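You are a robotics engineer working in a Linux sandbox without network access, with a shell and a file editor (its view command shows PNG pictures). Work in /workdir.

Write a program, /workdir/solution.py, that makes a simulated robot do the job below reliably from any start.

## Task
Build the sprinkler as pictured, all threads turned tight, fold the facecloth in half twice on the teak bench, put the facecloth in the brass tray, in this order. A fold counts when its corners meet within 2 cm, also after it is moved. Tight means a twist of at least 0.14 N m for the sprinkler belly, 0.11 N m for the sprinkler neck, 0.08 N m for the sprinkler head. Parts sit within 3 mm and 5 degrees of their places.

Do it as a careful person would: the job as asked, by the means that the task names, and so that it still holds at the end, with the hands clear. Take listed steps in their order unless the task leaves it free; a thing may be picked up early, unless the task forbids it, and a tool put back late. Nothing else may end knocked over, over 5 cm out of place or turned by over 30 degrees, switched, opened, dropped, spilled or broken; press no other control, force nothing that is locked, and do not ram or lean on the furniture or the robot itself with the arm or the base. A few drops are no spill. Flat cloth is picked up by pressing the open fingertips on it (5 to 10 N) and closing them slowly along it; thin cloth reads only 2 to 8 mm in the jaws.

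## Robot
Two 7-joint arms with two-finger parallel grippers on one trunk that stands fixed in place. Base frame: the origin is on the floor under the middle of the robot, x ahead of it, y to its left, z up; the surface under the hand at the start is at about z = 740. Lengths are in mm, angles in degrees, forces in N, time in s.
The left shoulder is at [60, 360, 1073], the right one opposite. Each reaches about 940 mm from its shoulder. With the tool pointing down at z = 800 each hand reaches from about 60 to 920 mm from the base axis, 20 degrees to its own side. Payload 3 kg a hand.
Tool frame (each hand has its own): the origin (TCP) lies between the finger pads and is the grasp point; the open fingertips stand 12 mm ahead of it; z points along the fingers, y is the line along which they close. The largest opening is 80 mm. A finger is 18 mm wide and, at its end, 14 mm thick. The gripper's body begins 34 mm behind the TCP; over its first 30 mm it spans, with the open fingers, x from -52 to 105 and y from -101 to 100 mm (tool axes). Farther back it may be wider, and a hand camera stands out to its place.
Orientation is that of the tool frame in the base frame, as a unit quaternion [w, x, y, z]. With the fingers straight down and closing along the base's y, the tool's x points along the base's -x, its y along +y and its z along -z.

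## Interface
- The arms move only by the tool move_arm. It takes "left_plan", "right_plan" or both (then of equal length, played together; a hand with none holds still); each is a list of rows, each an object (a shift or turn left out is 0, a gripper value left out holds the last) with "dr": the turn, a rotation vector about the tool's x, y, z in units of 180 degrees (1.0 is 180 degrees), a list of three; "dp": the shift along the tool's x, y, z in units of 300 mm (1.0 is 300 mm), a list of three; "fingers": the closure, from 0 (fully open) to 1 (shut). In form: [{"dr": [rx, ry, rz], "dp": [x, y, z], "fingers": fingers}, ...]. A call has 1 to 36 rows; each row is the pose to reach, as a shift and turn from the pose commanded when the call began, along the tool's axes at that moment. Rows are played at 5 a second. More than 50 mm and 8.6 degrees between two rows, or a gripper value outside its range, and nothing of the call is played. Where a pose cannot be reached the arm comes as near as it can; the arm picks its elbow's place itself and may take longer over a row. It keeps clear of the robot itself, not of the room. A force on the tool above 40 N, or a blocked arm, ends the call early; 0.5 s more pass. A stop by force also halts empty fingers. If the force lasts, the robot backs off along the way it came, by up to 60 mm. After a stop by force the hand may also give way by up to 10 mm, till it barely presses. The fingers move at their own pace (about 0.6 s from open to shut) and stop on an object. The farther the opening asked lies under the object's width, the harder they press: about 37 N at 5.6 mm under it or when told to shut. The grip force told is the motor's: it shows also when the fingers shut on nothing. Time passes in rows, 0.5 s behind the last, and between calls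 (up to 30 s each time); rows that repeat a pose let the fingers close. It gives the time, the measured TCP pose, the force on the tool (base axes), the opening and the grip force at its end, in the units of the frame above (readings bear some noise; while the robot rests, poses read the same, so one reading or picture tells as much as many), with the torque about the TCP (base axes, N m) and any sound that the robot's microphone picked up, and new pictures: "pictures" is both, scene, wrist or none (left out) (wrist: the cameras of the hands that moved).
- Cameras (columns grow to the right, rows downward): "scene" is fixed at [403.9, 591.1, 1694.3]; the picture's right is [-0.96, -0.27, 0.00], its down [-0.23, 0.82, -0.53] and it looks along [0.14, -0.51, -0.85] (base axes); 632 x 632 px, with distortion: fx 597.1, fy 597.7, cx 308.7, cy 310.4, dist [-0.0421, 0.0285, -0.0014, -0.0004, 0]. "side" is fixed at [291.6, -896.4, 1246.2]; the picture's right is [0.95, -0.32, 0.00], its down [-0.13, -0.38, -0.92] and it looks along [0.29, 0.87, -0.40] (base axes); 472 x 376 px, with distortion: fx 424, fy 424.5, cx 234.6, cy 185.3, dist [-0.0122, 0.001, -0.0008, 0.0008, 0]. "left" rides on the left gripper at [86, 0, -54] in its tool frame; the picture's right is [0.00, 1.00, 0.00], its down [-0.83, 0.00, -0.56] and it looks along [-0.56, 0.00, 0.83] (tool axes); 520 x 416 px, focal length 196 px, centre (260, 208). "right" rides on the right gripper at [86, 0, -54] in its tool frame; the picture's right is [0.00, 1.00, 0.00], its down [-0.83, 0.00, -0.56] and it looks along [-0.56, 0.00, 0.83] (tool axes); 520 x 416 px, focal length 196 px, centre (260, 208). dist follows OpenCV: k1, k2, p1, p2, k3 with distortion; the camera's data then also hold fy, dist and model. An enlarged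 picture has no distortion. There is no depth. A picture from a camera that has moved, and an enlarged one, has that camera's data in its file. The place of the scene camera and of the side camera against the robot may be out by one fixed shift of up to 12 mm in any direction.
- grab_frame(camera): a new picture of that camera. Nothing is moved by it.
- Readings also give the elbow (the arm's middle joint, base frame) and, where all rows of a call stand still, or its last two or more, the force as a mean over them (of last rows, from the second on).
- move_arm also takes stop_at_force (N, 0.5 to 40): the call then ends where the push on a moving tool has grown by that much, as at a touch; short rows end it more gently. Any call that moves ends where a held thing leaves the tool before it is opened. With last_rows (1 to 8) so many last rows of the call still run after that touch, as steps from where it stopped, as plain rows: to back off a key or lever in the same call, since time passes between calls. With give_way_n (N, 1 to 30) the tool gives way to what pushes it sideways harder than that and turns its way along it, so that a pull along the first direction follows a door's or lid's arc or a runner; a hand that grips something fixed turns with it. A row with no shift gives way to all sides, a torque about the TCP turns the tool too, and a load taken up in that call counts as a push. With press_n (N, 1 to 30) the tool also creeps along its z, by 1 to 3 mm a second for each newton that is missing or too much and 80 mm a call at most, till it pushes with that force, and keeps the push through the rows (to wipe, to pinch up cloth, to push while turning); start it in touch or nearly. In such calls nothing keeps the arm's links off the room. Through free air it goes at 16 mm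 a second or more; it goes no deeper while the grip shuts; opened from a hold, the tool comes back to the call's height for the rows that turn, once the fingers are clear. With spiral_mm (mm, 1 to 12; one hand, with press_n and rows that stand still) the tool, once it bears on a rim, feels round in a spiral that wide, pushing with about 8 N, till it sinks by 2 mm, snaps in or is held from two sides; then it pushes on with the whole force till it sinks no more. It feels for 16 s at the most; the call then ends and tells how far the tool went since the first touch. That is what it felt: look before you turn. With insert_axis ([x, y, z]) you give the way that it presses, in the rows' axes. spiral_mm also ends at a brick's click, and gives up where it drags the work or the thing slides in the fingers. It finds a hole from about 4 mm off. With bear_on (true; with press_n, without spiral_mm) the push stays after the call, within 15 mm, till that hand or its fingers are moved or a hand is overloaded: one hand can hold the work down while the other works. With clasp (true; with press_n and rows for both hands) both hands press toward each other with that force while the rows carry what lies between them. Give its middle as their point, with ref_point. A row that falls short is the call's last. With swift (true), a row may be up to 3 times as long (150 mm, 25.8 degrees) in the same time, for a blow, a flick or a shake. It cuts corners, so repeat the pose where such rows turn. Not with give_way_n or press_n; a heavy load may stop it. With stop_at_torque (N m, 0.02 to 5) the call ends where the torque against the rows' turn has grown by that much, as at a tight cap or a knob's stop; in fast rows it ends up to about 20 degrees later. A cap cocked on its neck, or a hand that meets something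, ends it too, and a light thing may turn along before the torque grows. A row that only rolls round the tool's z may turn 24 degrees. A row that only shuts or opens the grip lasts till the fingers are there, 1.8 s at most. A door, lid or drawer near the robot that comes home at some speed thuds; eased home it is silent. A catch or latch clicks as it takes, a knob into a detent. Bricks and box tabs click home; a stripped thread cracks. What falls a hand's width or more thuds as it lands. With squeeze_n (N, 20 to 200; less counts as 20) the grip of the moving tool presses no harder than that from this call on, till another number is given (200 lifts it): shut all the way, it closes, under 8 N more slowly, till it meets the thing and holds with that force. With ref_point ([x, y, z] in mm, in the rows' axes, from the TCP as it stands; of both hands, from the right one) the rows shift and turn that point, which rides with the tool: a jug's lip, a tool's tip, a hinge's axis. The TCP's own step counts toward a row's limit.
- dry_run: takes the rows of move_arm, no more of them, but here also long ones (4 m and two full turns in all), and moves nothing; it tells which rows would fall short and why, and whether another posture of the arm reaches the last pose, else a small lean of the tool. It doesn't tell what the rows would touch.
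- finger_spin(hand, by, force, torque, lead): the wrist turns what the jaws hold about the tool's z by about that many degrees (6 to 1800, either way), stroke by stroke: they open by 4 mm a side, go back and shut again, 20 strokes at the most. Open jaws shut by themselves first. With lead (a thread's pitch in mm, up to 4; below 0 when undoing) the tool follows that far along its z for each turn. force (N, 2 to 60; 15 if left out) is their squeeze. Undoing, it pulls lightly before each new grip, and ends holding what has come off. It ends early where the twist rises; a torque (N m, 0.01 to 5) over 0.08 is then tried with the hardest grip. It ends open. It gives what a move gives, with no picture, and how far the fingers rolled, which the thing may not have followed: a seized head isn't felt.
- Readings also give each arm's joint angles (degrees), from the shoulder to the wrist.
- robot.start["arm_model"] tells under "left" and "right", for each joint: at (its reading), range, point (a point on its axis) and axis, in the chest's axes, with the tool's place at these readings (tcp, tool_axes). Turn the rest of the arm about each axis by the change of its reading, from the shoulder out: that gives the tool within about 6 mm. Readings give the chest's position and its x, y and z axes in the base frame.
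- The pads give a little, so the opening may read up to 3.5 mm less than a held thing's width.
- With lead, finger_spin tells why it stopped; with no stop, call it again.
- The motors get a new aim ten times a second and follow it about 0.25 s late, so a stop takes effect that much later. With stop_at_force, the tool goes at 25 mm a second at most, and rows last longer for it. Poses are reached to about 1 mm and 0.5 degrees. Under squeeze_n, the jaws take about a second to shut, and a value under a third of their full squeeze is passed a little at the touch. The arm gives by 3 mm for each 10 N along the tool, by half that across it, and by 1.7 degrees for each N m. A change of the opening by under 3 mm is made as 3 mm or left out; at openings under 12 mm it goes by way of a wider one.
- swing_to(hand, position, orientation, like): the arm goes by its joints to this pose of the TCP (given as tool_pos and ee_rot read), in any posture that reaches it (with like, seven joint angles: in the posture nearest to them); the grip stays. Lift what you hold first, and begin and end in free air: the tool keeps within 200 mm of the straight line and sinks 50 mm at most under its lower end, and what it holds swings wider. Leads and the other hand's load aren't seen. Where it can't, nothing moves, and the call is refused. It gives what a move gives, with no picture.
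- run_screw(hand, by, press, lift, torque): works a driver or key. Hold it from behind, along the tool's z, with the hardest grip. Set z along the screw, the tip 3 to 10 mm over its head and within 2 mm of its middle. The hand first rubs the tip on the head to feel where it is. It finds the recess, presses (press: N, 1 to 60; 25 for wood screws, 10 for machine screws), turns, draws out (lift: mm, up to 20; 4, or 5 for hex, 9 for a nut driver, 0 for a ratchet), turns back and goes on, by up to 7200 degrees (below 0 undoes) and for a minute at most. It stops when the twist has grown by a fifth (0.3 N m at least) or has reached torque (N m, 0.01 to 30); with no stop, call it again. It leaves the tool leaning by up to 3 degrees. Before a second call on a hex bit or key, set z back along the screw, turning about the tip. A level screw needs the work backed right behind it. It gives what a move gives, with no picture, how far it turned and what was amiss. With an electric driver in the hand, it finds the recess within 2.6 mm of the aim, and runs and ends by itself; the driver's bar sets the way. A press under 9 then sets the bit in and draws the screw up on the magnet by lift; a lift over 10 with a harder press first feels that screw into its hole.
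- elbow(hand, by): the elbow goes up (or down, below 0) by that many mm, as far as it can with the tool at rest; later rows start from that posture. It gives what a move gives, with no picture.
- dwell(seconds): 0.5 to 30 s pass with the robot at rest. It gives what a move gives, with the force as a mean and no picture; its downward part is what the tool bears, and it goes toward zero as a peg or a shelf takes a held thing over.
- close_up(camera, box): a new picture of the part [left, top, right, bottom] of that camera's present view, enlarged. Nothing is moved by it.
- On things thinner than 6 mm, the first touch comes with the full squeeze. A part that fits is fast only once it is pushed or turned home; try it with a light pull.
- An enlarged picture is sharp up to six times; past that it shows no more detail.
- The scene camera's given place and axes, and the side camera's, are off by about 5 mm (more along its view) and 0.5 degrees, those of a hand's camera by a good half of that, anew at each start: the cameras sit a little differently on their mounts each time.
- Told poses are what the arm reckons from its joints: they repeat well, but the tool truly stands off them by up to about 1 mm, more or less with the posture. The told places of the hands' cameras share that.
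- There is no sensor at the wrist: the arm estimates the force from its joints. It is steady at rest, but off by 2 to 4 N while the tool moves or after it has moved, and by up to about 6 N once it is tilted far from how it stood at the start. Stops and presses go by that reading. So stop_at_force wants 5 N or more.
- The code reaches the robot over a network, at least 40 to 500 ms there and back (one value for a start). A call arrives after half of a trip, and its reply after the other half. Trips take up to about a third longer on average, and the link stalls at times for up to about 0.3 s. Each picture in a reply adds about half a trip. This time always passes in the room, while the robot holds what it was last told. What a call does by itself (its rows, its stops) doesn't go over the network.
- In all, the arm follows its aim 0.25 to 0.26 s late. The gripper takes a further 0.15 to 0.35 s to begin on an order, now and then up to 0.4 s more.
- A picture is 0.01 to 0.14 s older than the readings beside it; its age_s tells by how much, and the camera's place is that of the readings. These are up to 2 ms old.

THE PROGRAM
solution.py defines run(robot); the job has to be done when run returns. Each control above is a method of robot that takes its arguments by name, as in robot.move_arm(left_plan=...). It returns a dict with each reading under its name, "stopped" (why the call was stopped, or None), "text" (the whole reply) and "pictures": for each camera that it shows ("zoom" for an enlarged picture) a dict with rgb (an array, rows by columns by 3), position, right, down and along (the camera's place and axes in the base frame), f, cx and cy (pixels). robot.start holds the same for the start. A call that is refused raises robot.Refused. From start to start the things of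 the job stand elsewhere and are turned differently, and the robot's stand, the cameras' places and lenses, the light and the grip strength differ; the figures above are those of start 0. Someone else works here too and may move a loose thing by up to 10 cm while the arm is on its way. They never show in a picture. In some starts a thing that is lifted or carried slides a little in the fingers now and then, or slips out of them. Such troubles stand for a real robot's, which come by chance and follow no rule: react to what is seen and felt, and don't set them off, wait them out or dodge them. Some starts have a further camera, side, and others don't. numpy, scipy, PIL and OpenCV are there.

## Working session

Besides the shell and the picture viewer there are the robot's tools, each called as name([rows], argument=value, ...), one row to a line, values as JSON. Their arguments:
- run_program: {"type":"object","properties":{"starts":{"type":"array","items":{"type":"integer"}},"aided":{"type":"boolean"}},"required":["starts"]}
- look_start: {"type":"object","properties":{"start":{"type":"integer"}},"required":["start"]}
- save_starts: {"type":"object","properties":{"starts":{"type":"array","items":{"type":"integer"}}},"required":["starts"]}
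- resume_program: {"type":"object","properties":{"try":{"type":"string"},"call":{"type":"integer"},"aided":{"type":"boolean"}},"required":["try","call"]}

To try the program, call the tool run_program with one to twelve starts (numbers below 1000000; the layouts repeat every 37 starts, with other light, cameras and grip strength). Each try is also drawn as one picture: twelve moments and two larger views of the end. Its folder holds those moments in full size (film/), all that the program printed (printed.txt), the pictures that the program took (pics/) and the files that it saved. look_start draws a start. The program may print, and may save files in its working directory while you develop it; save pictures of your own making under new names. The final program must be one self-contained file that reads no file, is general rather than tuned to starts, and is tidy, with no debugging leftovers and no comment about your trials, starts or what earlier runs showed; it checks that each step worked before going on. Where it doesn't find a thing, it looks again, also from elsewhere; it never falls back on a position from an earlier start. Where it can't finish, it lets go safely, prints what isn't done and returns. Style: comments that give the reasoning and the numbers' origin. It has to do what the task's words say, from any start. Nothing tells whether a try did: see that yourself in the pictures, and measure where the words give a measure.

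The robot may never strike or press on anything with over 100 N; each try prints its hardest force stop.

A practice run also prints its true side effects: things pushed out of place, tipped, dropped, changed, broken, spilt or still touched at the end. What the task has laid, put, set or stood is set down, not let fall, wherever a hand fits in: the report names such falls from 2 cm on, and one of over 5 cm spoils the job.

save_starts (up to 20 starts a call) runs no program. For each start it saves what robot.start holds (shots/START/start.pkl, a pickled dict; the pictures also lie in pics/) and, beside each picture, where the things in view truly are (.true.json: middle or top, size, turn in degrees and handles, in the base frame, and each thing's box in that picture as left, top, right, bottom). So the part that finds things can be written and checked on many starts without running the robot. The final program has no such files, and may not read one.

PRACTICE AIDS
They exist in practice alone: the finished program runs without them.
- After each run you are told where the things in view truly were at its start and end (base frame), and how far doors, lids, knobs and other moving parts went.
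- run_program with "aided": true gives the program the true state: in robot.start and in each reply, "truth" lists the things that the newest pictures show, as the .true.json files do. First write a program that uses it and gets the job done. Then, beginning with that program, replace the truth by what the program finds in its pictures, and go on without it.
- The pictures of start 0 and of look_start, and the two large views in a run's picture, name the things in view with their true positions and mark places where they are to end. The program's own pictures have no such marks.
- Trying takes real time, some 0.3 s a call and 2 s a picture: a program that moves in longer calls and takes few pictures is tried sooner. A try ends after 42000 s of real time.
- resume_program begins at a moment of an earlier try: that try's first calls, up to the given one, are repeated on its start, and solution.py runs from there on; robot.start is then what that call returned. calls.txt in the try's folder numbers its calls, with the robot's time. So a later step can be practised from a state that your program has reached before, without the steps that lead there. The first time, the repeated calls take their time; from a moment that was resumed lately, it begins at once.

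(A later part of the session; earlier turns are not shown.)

View /workdir/v/a.png

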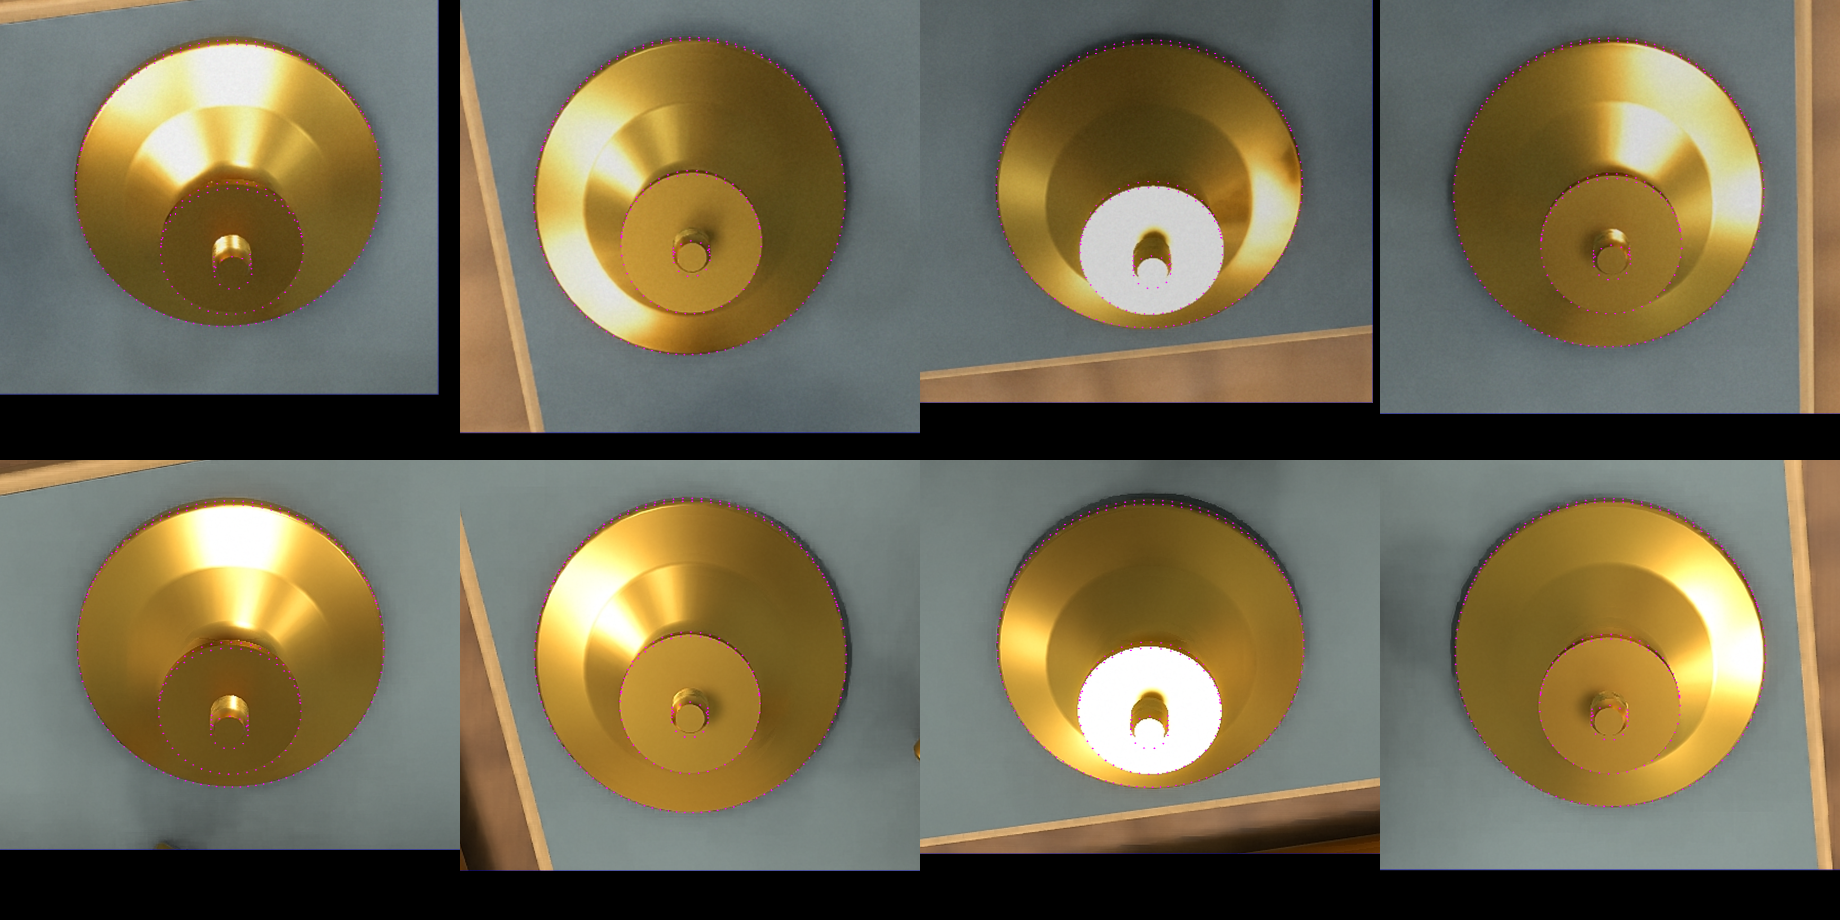

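```bash
cd /workdir; for f in src/00_head.py src/10_arms.py; do echo "=== $f"; cat $f; done
```

```text
=== src/00_head.py
"""Builds the sprinkler, folds the facecloth twice and lays it in the brass tray.

Lengths are in mm, angles in degrees, forces in N, all in the robot's base frame.
"""
import itertools

import cv2
import numpy as np
from scipy import ndimage, optimize
from scipy.spatial.transform import Rotation

BENCH = 740.0  # height of the bench top, as the task gives it
UP = np.array([0.0, 0.0, 1.0])


class Mishap(Exception):
    """A step did not turn out as planned; the caller looks again and has another go."""


# ---------------------------------------------------------------- geometry
# A pose is [x, y, z, yaw, pitch, roll]. With all angles 0 the fingers point down, close along
# the base's y, and the hand's camera is on the robot's side. Yaw is the hand's heading; it is
# never wrapped, so that it also tells how far the wrist is wound. A positive pitch leans the
# hand's body toward its heading and raises the camera.
FINGERS_DOWN = np.diag([-1.0, 1.0, -1.0])


def pose_at(point, yaw=0.0, pitch=0.0, roll=0.0):
    return np.array([*point, yaw, pitch, roll], float)


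def axes_of(pose):
    """The tool's x, y and z as columns; also for an array of poses."""
    return Rotation.from_euler('ZYX', pose[..., 3:], degrees=True).as_matrix() @ FINGERS_DOWN


def shifted(pose, shift):
    return pose + np.r_[shift, 0.0, 0.0, 0.0]


def at_height(thing, z):
    """A point or a pose, brought to another height."""
    return np.r_[thing[:2], z, thing[3:]]


def norm(v):
    return np.linalg.norm(v, axis=-1)


def unit(v):
    return v / np.maximum(norm(v), 1e-9)[..., None]


def heading(degrees):
    return np.array([np.cos(np.radians(degrees)), np.sin(np.radians(degrees)), 0.0])


def bearing(v):
    return np.degrees(np.arctan2(v[1], v[0]))


def wrap(degrees):
    return (degrees + 180) % 360 - 180


def steps_through(ways, stride=40.0, turn=8.0):
    """Cuts the legs between waypoints into even steps. Each waypoint has one pose a hand."""
    steps = []
    for a, b in zip(ways, ways[1:]):
        d = np.atleast_2d(b - a)
        count = int(np.ceil(max(norm(d[:, :3]).max() / stride,
                                (norm(d[:, 3:5]) + np.abs(d[:, 5])).max() / turn, 1)))
        steps += [a + (b - a) * k / count for k in range(1, count + 1)]
    return np.array(steps)
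=== src/10_arms.py


# ---------------------------------------------------------------- the arms
HANDS = ('left', 'right')
WIDE_OPEN = 80.0
GIVE = 0.3  # mm that the arm gives along the tool for each newton, as the task gives it


def closure(opening):
    return float(np.clip(1 - opening / WIDE_OPEN, 0, 1))


class Arms:
    """Moves the hands by poses in the base frame and keeps the newest readings."""

    def __init__(self, robot):
        self.robot = robot
        self.reply = robot.start
        self.yaw_near = dict.fromkeys(HANDS, 0.0)

    def pose(self, hand):
        w, x, y, z = self.reply[hand + '_ee_rot']
        turn = Rotation.from_quat([x, y, z, w]) * Rotation.from_matrix(FINGERS_DOWN)
        yaw, pitch, roll = turn.as_euler('ZYX', degrees=True)
        yaw = self.yaw_near[hand] + wrap(yaw - self.yaw_near[hand])
        return pose_at(self.reply[hand + '_tool_pos'], yaw, pitch, roll)

    def width(self, hand):
        return self.reply[hand + '_grip_width']

    def push(self, hand):
        """How hard the tool presses along its fingers."""
        return -axes_of(self.pose(hand))[:, 2] @ self.reply[hand + '_contact_force']

    def rows(self, hand, poses, opening=None):
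        """Poses as rows of move_arm, which count from the present pose along the tool's axes."""
        now = self.pose(hand)
        axes = axes_of(now)
        shifts = (poses[:, :3] - now[:3]) @ axes / 300
        turns = Rotation.from_matrix(axes.T @ axes_of(poses)).as_rotvec() / np.pi
        for before, turn in zip(turns, turns[1:]):
            if norm(turn - before) > 1:  # past half a turn a rotation vector flips over
                turn -= 2 * unit(turn)
        grip = {} if opening is None else {'fingers': closure(opening)}
        return [{'dp': p.tolist(), 'dr': r.tolist(), **grip} for p, r in zip(shifts, turns)]

    def play(self, plans, **options):
        """One call of move_arm. Returns whether it ran to its end."""
        self.reply = self.robot.move_arm(**{hand + '_plan': rows for hand, rows in plans.items()},
                                         **options)
        return not self.reply['stopped']

    def glide(self, ways, opening=None, stride=40.0, turn=8.0, **options):
        """Takes one hand or both through their waypoints. Returns whether they got there."""
        hands = list(ways)
        points = np.array([[self.pose(hand), *ways[hand]] for hand in hands]).swapaxes(0, 1)
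        steps = steps_through(points, stride, turn)
        for first in range(0, len(steps), 36):
            part = steps[first:first + 36]
            plans = {hand: self.rows(hand, part[:, k], opening) for k, hand in enumerate(hands)}
            self.yaw_near.update({hand: part[len(part) // 2, k, 3] for k, hand in enumerate(hands)})
            if not self.play(plans, **options):
                return False
            # A row out of reach ends the call without a stop being told.
            miss = np.array([self.pose(hand) for hand in hands]) - part[-1]
            if norm(miss[:, :3]).max() > 12 or np.abs(miss[:, 4]).max() > 4:
                return False
        return True

    def move_all(self, ways, **options):
        if not self.glide(ways, **options):
            raise Mishap(self.reply['stopped'] or 'a pose was out of reach')

    def move(self, hand, *ways, **options):
        self.move_all({hand: ways}, **options)

    def settle(self, hand, pose):
        """Moves, then makes up for what the arm fell short by."""
        self.move(hand, pose)
        if norm((self.pose(hand) - pose)[:3]) > 0.3:
            self.move(hand, pose)

    def feel(self, hand, pose, stride=3.0):
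        """Moves slowly and stops at a touch. Returns whether something was touched."""
        # The force reads up to 4 N off in motion, so 6 N is the lightest sure touch.
        return not self.glide({hand: [pose]}, stride=stride, stop_at_force=6)

    def grip(self, hands, opening, **options):
        self.play({hand: [{'fingers': closure(opening)}] * 3 for hand in hands}, **options)

    def advance(self, hand, distance):
        """Shifts the tool along its fingers, or back for a distance below 0."""
        count = int(abs(distance) // 30) + 1
        return self.play({hand: [{'dp': [0, 0, distance * k / count / 300]}
                                 for k in range(1, count + 1)]})

    def roll(self, hand, angle, pace=22.0, **options):
        """Turns a hand that points down about its fingers; above 0 is clockwise from above."""
        count = int(np.ceil(abs(angle) / pace))
        self.yaw_near[hand] = self.pose(hand)[3] - angle / 2
        return self.play({hand: [{'dr': [0, 0, angle * k / count / 180]}
                                 for k in range(1, count + 1)]}, **options)

    def ease(self, hand):
        """Takes back the push that a pressing call leaves on."""
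        self.advance(hand, -GIVE * max(self.push(hand) - 1, 0))

    def reaches(self, hand, *ways):
        """Whether the arm could follow these waypoints from its present posture."""
        steps = steps_through([self.pose(hand), *ways], stride=400, turn=45)
        reply = self.robot.dry_run(**{hand + '_plan': self.rows(hand, steps[:36])})
        return 'short' not in reply['text']
```

```bash
cd /workdir; for f in src/20_view.py src/30_shapes.py src/35_fit.py; do echo "=== $f"; cat $f; done
```

```text
=== src/20_view.py


# ---------------------------------------------------------------- pictures
# The hands' cameras as the task gives them: place and axes in the tool frame, size and lens.
CAMERA_PLACE = np.array([86.0, 0.0, -54.0])
CAMERA_AXES = np.array([[0, 1, 0], [-0.8267, 0, -0.5626], [-0.5626, 0, 0.8267]]).T
CAMERA_SIZE = np.array([520.0, 416.0])
CAMERA_F = 196.0


def hand_blocks(opening):
    """The hand as boxes in the tool frame, each by its lowest and its highest corner.

    Finger tips and body are the task's figures; the rest was measured from pictures.
    """
    blocks = [((-33, -101, -100), (33, 101, -34)),  # body
              ((-52, -45, -100), (105, 45, -44))]  # camera and its bracket
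    for side in (-1, 1):
        for wide, thick, back, front in ((9, 14, -12, 12), (11, 27, -34, -10)):
            y = sorted((side * opening / 2, side * (opening / 2 + thick)))
            blocks.append(((-wide, y[0], back), (wide, y[1], front)))
    return np.array(blocks, float)


def sample(image, pixels):
    """The image at fractional pixels, given in an array of any shape."""
    flat = pixels.reshape(-1, 2).astype(np.float32)
    rows = -(-len(flat) // 4096)  # cv2.remap takes no side over 32767
    grid = np.resize(flat, (rows, min(len(flat), 4096), 2))
    values = cv2.remap(image, grid, None, cv2.INTER_LINEAR, borderMode=cv2.BORDER_REPLICATE)
    depth = image.shape[2:]
    return values.reshape(-1, *depth)[:len(flat)].reshape(pixels.shape[:-1] + depth)


class View:
    """A picture of a hand's camera with its geometry. Pixel centres lie on whole numbers."""

    def __init__(self, picture, mount, opening):
        self.rgb = picture['rgb']
        self.told_place = np.array(picture['position'], float)
        self.told_axes = np.array([picture['right'], picture['down'], picture['along']], float).T
        self.f = picture['f']
        self.centre = np.array([picture['cx'], picture['cy']]) - 0.5
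        self.remount(mount)
        smooth = cv2.GaussianBlur(self.rgb.astype(np.float32), (0, 0), 0.9)
        # Brightness counts less than hue for edges: polished metal is full of highlights.
        self.lab = cv2.cvtColor(smooth / 255, cv2.COLOR_RGB2Lab) * np.float32([0.7, 1, 1])
        # Ratios of the channels do not change with the light's strength; 8 tames dark grain.
        red, green, blue = np.log(smooth + 8).transpose(2, 0, 1)
        self.hue = np.dstack([red - green, blue - green])
        self.light = green
        self.free = self.past_the_hand(opening)

    def past_the_hand(self, opening):
        """1 where the picture shows the room and 0 where the hand's own fingers or body are."""
        free = np.ones(self.rgb.shape[:2], np.uint8)
        blocks = hand_blocks(opening) + np.array([-2.5, 2.5])[:, None]
        for block in np.delete(blocks, 1, axis=0):
            local = (np.array(list(itertools.product(*block.T))) - CAMERA_PLACE) @ CAMERA_AXES
            pixels = self.centre + self.f * local[:, :2] / np.maximum(local[:, 2:], 5.0)
            cv2.fillConvexPoly(free, cv2.convexHull(pixels.astype(np.int32)), 0)
        free[[0, -1]] = free[:, [0, -1]] = 0
        return free

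    def remount(self, mount):
        """Corrects the told pose by a shift (mm) and a turn (radians) in the camera's axes."""
        self.place = self.told_place + self.told_axes @ mount[:3]
        self.axes = self.told_axes @ Rotation.from_rotvec(mount[3:]).as_matrix()

    def project(self, points):
        local = (points - self.place) @ self.axes
        return self.centre + self.f * local[..., :2] / np.maximum(local[..., 2:], 1.0)

    def rays(self, pixels):
        flat = (pixels - self.centre) / self.f
        return unit(flat @ self.axes[:, :2].T + self.axes[:, 2])

    def on_level(self, pixels, z):
        rays = self.rays(pixels)
        return self.place + rays * (z - self.place[2]) / np.minimum(rays[..., 2:], -1e-3)

    def shows(self, pixels):
        return sample(self.free, pixels) > 0

    def scale(self, point):
        """Pixels to the mm at that point."""
        return self.f / ((point - self.place) @ self.axes[:, 2])


class Eyes:
    """Takes pictures with the hands' cameras."""

    def __init__(self, arms):
        self.arms = arms
        self.mount = {hand: np.zeros(6) for hand in HANDS}

    def whole(self, hand):
        picture = self.arms.robot.grab_frame(camera=hand)['pictures'][hand]
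        return View(picture, self.mount[hand], self.arms.width(hand))

    def closer(self, hand, points, tiles=1):
        """An enlarged picture that holds these points, put together from tiles by tiles."""
        pose = self.arms.pose(hand)
        local = ((points - pose[:3]) @ axes_of(pose) - CAMERA_PLACE) @ CAMERA_AXES
        pixels = CAMERA_SIZE / 2 + CAMERA_F * local[:, :2] / np.maximum(local[:, 2:], 1.0)
        # Past six times a picture shows no more. Sizes of 10 by 8 keep the tiles on whole pixels.
        share = np.clip((np.ptp(pixels, axis=0) / CAMERA_SIZE).max(), 1 / 6, 1)
        tile = np.array([10, 8]) * min(np.ceil(share * 52 / tiles), 52 // tiles)
        corner = (pixels.min(0) + pixels.max(0) - tile * tiles) / 2
        corner = np.clip(corner, 0, CAMERA_SIZE - tile * tiles).round()
        pictures = [[self.arms.robot.close_up(
            camera=hand, box=[*map(float, corner + tile * (i, j)), *map(float, corner + tile * (i + 1, j + 1))]
        )['pictures']['zoom'] for i in range(tiles)] for j in range(tiles)]
        rgb = np.vstack([np.hstack([picture['rgb'] for picture in row]) for row in pictures])
        return View({**pictures[0][0], 'rgb': rgb}, self.mount[hand], self.arms.width(hand))
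=== src/30_shapes.py


# ---------------------------------------------------------------- the sprinkler's parts
class Shape:
    """A turned part, by its half section: (height, radius) from the bottom round to the top."""

    def __init__(self, name, metal, section, rests):
        self.name, self.metal, self.rests = name, metal, rests
        self.section = np.array(section, float)
        self.height, self.radius = self.section.max(0)
        self.section[:, 0] -= self.height / 2
        self.reach = norm(self.section).max()
        self.solid = np.zeros((int(self.radius * 4) + 3, int(self.height * 4) + 5), np.uint8)
        cv2.fillPoly(self.solid, [self.cells(self.section).round().astype(np.int32)], 1)
        self.solid = cv2.erode(self.solid, np.ones((3, 3), np.uint8))
        self.prepare_edges(spacing=self.reach / 20)

    def cells(self, section):
        return (section + [self.height / 2 + 0.5, 0]) * 4

    def prepare_edges(self, spacing):
        """Points on the flanks, which show as the outline, and on the rims between them."""
        sides = np.diff(self.section, axis=0)
        normals = unit(sides[:, ::-1] * [-1, 1])
        flanks, rims = [], []
        for start, side, normal in zip(self.section, sides, normals):
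            if normal[1] > 0.1:
                count = int(norm(side) / spacing) + 1
                flanks += [[*(start + side * (k + 0.5) / count), *normal] for k in range(count)]
        for corner, before, after in zip(self.section[1:], normals, normals[1:]):
            if before[0] * after[1] < before[1] * after[0]:  # an outer corner
                angles = np.linspace(0, 2 * np.pi, int(2 * np.pi * corner[1] / spacing), False)
                rims += [[*corner, angle, *before, *after] for angle in angles]
        self.flanks, self.rims = np.array(flanks), np.array(rims)

    def edges(self, across, up):
        """Points and directions of the edges that an eye at (across, 0, up) of the part sees."""
        z, r, normal_z, normal_r = self.flanks.T
        cosine = (r - normal_z * (up - z) / normal_r) / max(across, 1e-6)
        z, r, normal_z, normal_r = np.tile(self.flanks[np.abs(cosine) < 1], (2, 1)).T
        angle = np.outer([-1, 1], np.arccos(cosine[np.abs(cosine) < 1])).ravel()
        points = [np.c_[r * np.cos(angle), r * np.sin(angle), z]]
        ways = [np.c_[-normal_z * np.cos(angle), -normal_z * np.sin(angle), normal_r]]

        z, r, angle = self.rims[:, :3].T
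        sight = np.c_[up - z, across * np.cos(angle) - r]
        before, after = self.rims[:, 3:5], self.rims[:, 5:]
        seen = ((sight * before).sum(1) > 0).astype(int) + ((sight * after).sum(1) > 0)
        # Between two faces in view, only a corner sharper than 45 degrees shows as an edge.
        edge = (seen == 1) | ((seen == 2) & ((before * after).sum(1) < 0.7))
        points.append(np.c_[r * np.cos(angle), r * np.sin(angle), z][edge])
        ways.append(np.c_[-np.sin(angle), np.cos(angle), 0 * z][edge])

        points, ways = np.vstack(points), np.vstack(ways)
        toward = unit([across, 0, up] - points)[:, None]
        probes = points[:, None] + toward * np.geomspace(0.8, 2 * self.reach, 24)[:, None]
        section = np.stack([probes[..., 2], np.hypot(probes[..., 0], probes[..., 1])], -1)
        clear = ~sample(self.solid, self.cells(section)).any(1)
        return points[clear], ways[clear]

    def centre_height(self, axis):
        """How far the middle is above a level surface that the part rests on."""
        return (self.section @ [-axis[2], np.hypot(axis[0], axis[1])]).max()


class Part:
    """A shape at its middle, with the unit vector from its bottom to its top."""

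    def __init__(self, shape, centre, axis=UP):
        self.shape, self.centre, self.axis = shape, np.array(centre, float), unit(np.array(axis))

    @property
    def tilt(self):
        return np.degrees(np.arccos(np.clip(self.axis[2], -1, 1)))

    def at(self, height):
        """The point on the axis at this height over the part's own bottom."""
        return self.centre + self.axis * (height - self.shape.height / 2)

    def frame(self, toward):
        across = unit(np.cross(self.axis, toward + [1e-4, 2e-4, 3e-4]))
        return np.array([np.cross(across, self.axis), across, self.axis])

    def rings(self, section=None, count=24):
        z, r = (self.shape.section if section is None else section).T[..., None]
        angle = np.linspace(0, 2 * np.pi, count, False)
        local = np.stack(np.broadcast_arrays(r * np.cos(angle), r * np.sin(angle), z), -1)
        return self.centre + local @ self.frame(UP)

    def edges(self, eye):
        frame = self.frame(eye - self.centre)
        across, _, up = frame @ (eye - self.centre)
        points, ways = self.shape.edges(across, up)
        return self.centre + points @ frame, ways @ frame

    def paint(self, canvas, project):
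        rings = project(self.rings())
        for pair in zip(rings, rings[1:]):
            hull = cv2.convexHull((np.vstack(pair) * 16).astype(np.int32))
            cv2.fillConvexPoly(canvas, hull, 1, shift=4)
        return canvas


# Sections measured from side views. "rests" are the tilts at which a part can come to lie,
# on the flat or against the board's edge.
FOOT = Shape('foot', 'brass', [
    (0, 0), (0, 36), (3, 36), (9, 22), (17, 11), (22, 10.5), (27, 15), (30, 15), (30, 3.8),
    (38, 3.8), (38, 0)], rests=[0])
BELLY = Shape('belly', 'brass', [
    (9, 0), (9, 4.3), (0, 4.3), (0, 15), (4, 16), (14, 25), (26, 28), (38, 27), (56, 11),
    (62, 10), (72, 10), (72, 7.2), (55, 7.2), (55, 0)], rests=[0, 70, 99, 125])
THIMBLE = Shape('thimble', 'steel', [
    (0, 0), (0, 6.5), (14, 6.7), (14, 10), (16, 10), (16, 7), (24, 7), (24, 0)],
    rests=[0, 76, 110, 180])
NECK = Shape('neck', 'brass', [
    (22, 0), (22, 10.3), (0, 10.3), (0, 15.5), (12, 15.5), (22, 12), (58, 6), (61, 9.5), (63, 9.5),
    (63, 5.8), (100, 5.8), (100, 4), (108, 4), (108, 0)], rests=[0, 94])
COLLAR = Shape('collar', 'copper', [
    (0, 7), (0, 14.5), (10, 14.5), (10, 12.3), (2, 11), (2, 7), (0, 7), (0, 7.1)],
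    rests=[0, 33, 90, 147, 180])
HEAD = Shape('head', 'brass', [
    (9, 0), (9, 4.3), (0, 4.3), (0, 9.3), (7, 9.3), (13, 13), (21, 12.5), (26, 8), (26, 0)],
    rests=[0, 75, 94, 134, 180])
=== src/35_fit.py


def match_edges(view, part, window):
    """Looks for the picture's edge up to `window` mm either side of each edge of the part.

    Returns the model's points, their normals in the picture, the pixels where the edges were
    found, and how clear each was, from 0 to 1.
    """
    points, ways = part.edges(view.place)
    pixels = view.project(points)
    along = unit(view.project(points + 0.1 * ways) - pixels)
    normals = along[:, ::-1] * [1, -1]
    span = max(window * view.scale(part.centre), 1.5)
    offsets = np.linspace(-span, span, 13)
    spots = pixels[:, None] + offsets[:, None] * normals[:, None]
    pitch = max(span / 6, 1.0)

    def change(way):
        step = pitch * way[:, None]
        return norm(sample(view.lab, spots + step) - sample(view.lab, spots - step))

    # An edge that runs the wrong way is another thing's edge.
    strength = np.maximum(change(normals) - change(along), 0)
    strength = strength / (strength + 5) * view.shows(spots)
    best = (strength * np.exp(-0.5 * (offsets / span) ** 2))[:, 1:-1].argmax(1) + 1
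    before, peak, after = np.take_along_axis(strength, best[:, None] + [-1, 0, 1], 1).T
    nudge = np.clip(0.5 * (after - before) / np.maximum(2 * peak - before - after, 1e-3), -0.5, 0.5)
    found = pixels + (offsets[best] + nudge * span / 6)[:, None] * normals
    shown = view.shows(pixels)
    return points[shown], normals[shown], found[shown], peak[shown]


def edge_support(views, part):
    """How well the pictures show the part's edges just where they should be, from 0 to 1."""
    peaks = np.concatenate([match_edges(view, part, 0.4)[3] for view in views])
    return peaks.sum() / (len(peaks) + 20)


def align(views, part, free, windows=(4, 3, 2, 1.5, 1, 0.7), mount=None):
    """Moves a part till its edges lie on those in the pictures, by Gauss-Newton steps.

    `free` says how far x, y, z (mm) and the axis (degrees) may be out. With `mount`, the
    camera's mount is corrected too, in place.
    """
    start = part
    # The task puts the hand cameras' errors at about 3 mm and 0.3 degrees.
    spread = np.r_[free[:3], np.radians([free[3]] * 2), [3, 3, 4, 0.005, 0.005, 0.005]] + 1e-6
    count = 5 if mount is None else 11
    for window in windows:
        sideways = part.frame(UP)[:2]
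        strayed = np.r_[part.centre - start.centre, sideways @ np.cross(start.axis, part.axis),
                        np.zeros(6) if mount is None else mount]
        # A fit is trusted to about the window's width, since errors along an edge go together.
        matrix = np.diag(window ** 2 / spread ** 2)
        vector = -matrix @ strayed
        for view in views:
            points, normals, found, clear = match_edges(view, part, window)
            if len(points) < 10:
                continue
            scale = view.scale(part.centre)
            miss = ((found - view.project(points)) * normals).sum(1) / scale
            # The plane through the eye and an edge: moving a point across it moves the edge.
            across = np.c_[normals, -((found - view.centre) * normals).sum(1) / view.f]
            local = (points - view.place) @ view.axes
            across *= (view.f / scale / local[:, 2])[:, None]
            pull = across @ view.axes.T
            slopes = np.c_[pull, np.cross(points - part.centre, pull) @ sideways.T,
                           -across, -np.cross(local, across)]
            weight = clear ** 2 / (1 + (miss / (0.5 * window)) ** 2)
            matrix += slopes.T @ (slopes * weight[:, None])
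            vector += slopes.T @ (miss * weight)
        step = np.linalg.solve(matrix[:count, :count], vector[:count])
        turn = Rotation.from_rotvec(step[3:5] @ sideways)
        part = Part(part.shape, part.centre + step[:3], turn.apply(part.axis))
        if mount is not None:
            mount += step[5:]
            for view in views:
                view.remount(mount)
    return part
```

```bash
cd /workdir; for f in dev.py e3.py tools/env.py tools/truth.py tools/lg.sh mk.sh; do echo "=== $f"; cat $f; done; ls runs | tail -40; ls old tools v | head -100
```

```text
=== dev.py


# ---- dev hooks
import builtins, pickle, time
def log(*a):
    with open('log.txt','a') as f: builtins.print(*a,file=f)
def extra(r):
    std=('time_s','left_','right_','chest','left joints','right joints','stops so far','head pan')
    return [l[:200] for l in r['text'].split('\n') if not l.startswith(std)]
class Spy:
    def __init__(s,robot): s.robot=robot; s.start=robot.start; s.Refused=robot.Refused; s.truth={}; s.shots=[]; s.tag=''; s.note(robot.start)
    def note(s,r):
        for t in r.get('truth') or []: s.truth[t['name'].split()[-1] if t['name']!='towel tray' else 'towel']=t
    def __getattr__(s,name):
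        f=getattr(s.robot,name)
        def call(**kw):
            r=f(**kw); s.note(r)
            if name in('grab_frame','close_up'):
                for p in r['pictures'].values():
                    s.shots.append((s.tag,{k:v for k,v in p.items() if k!='rgb'},cv2.imencode('.png',p['rgb'])[1],dict(s.truth)))
            elif name!='dry_run':
                e=[x for x in extra(r) if 'changed by as much' not in x]
                if e: log('   !',r.get('time_s'),e)
            return r
        return call
    def dump(s): pickle.dump(s.shots,open('shots.pkl','wb'))
def cube(c,r): return np.array(c,float)+np.array(list(itertools.product((-r,r),repeat=3)))
def guarded(f):
    def run(robot):
        R=Spy(robot)
        try: f(R)
        except Exception:
            import traceback; log(traceback.format_exc())
        finally: R.dump()
    return run
=== e3.py
@guarded
def run(R):
    A=Arms(R); h='left'
    p=A.pose(h); A.move(h,at_height(p,max(p[2],1060)),pose_at([480,280,1000],0,0))
    rng=np.random.default_rng(int(p[0]*10)); out=[]
    for k in range(330):
        q=np.array([rng.uniform(230,720),rng.uniform(50,520),rng.choice([765,820,900,1000]),rng.uniform(-260,130),rng.choice([0,rng.uniform(-40,58),rng.uniform(-40,58)]),0])
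        mid=(A.pose(h)+q)/2
        r=A.reaches(h,at_height(q,max(q[2],880)),q); out.append((q,r['text']))
    pickle.dump(out,open('dry.pkl','wb'))
=== tools/env.py
import glob
for _f in sorted(glob.glob('/workdir/src/*.py')): exec(compile(open(_f).read(),_f,'exec'))
import pickle, json, sys, time
sys.path.insert(0,'/workdir/tools')
from montage import montage
SH={s.name:s for s in (FOOT,BELLY,THIMBLE,NECK,COLLAR,HEAD)}
def shots(run,mount=None):
    out=[]
    for rec in pickle.load(open(f'/workdir/runs/{run}/shots.pkl','rb')):
        tag,p,png,T=rec[:4]
        p=dict(p,rgb=cv2.imdecode(png,1)); out.append((tag,p,T,rec[4] if len(rec)>4 else 80))
    return out
def filepic(n):
    p=json.load(open(n+'.json')); p['rgb']=cv2.imread(n+'.png')[:,:,::-1].copy(); return p
def overlay(view,parts,S=1,crop=None,col=(255,0,255)):
    im=cv2.resize(view.rgb[:,:,::-1],None,fx=S,fy=S,interpolation=cv2.INTER_CUBIC)
    fr=cv2.resize(view.free,None,fx=S,fy=S,interpolation=cv2.INTER_NEAREST); im[fr==0]=im[fr==0]*0.6+np.array([80,0,0])
    for p in parts:
        for q in (view.project(p.edges(view.place)[0])+0.5)*S-0.5:
            if np.abs(q).max()<1e4: cv2.circle(im,tuple((q*4).round().astype(int).tolist()),4 if S>1 else 2,col,-1,cv2.LINE_AA,2)
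    if crop:
        c=((view.project(parts[0].centre)+0.5)*S); r=parts[0].shape.reach*1.25*view.scale(parts[0].centre)*S
        M=np.array([[1,0,r-c[0]],[0,1,r-c[1]]])*crop/(2*r); im=cv2.warpAffine(im,M,(crop,crop),flags=cv2.INTER_AREA)
    return im
=== tools/truth.py
import json,glob
def load(s):
    th={}
    for f in glob.glob(f'/workdir/shots/{s}/pics/*.true.json'):
        for t in json.load(open(f))['things']: th[t['name']]=t
    return th
=== tools/lg.sh
cat runs/$1*/log.txt | sed "s/stopped in row [0-9]* (left hand)://g; s/the force on the tool changed by as much as was asked.*/TOUCH/; s/\.0\([],]\)/\1/g; s/[(']//g; s/ \[\]$//" | tr -d ',' | awk '/^   /{printf "%s",$0; next}{printf "\n%s",$0}' | cut -c1-${2:-240}; echo
=== mk.sh
#!/bin/bash
# mk.sh part1.py part2.py ... -> solution.py
cat "$@" > /workdir/solution.py
006_start3
006_start5
007_start12
007_start16
007_start2
007_start28
007_start4
007_start7
008_start16
008_start2
008_start7
009_start10
009_start28
010_start10
010_start28
011_start10
011_start28
012_start27
013_start27
014_start27
015_start27
016_start27
017_start27
018_start27
019_start27
020_start109
020_start74
020_start75
020_start77
020_start78
020_start80
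020_start82
020_start85
020_start86
020_start87
020_start89
020_start90
021_start74
021_start75
021_start77
old:
base.py
dev.py
e1.py
e2.py
kin.py

tools:
env.py
k1.py
lg.sh
montage.py
ortho.py
prof.py
truth.py

v:
a.png
b.png
fing.png
leaf.png
p_belly.png
p_collar.png
p_foot.png
p_head.png
p_neck.png
p_thimble.png
parts.png
```

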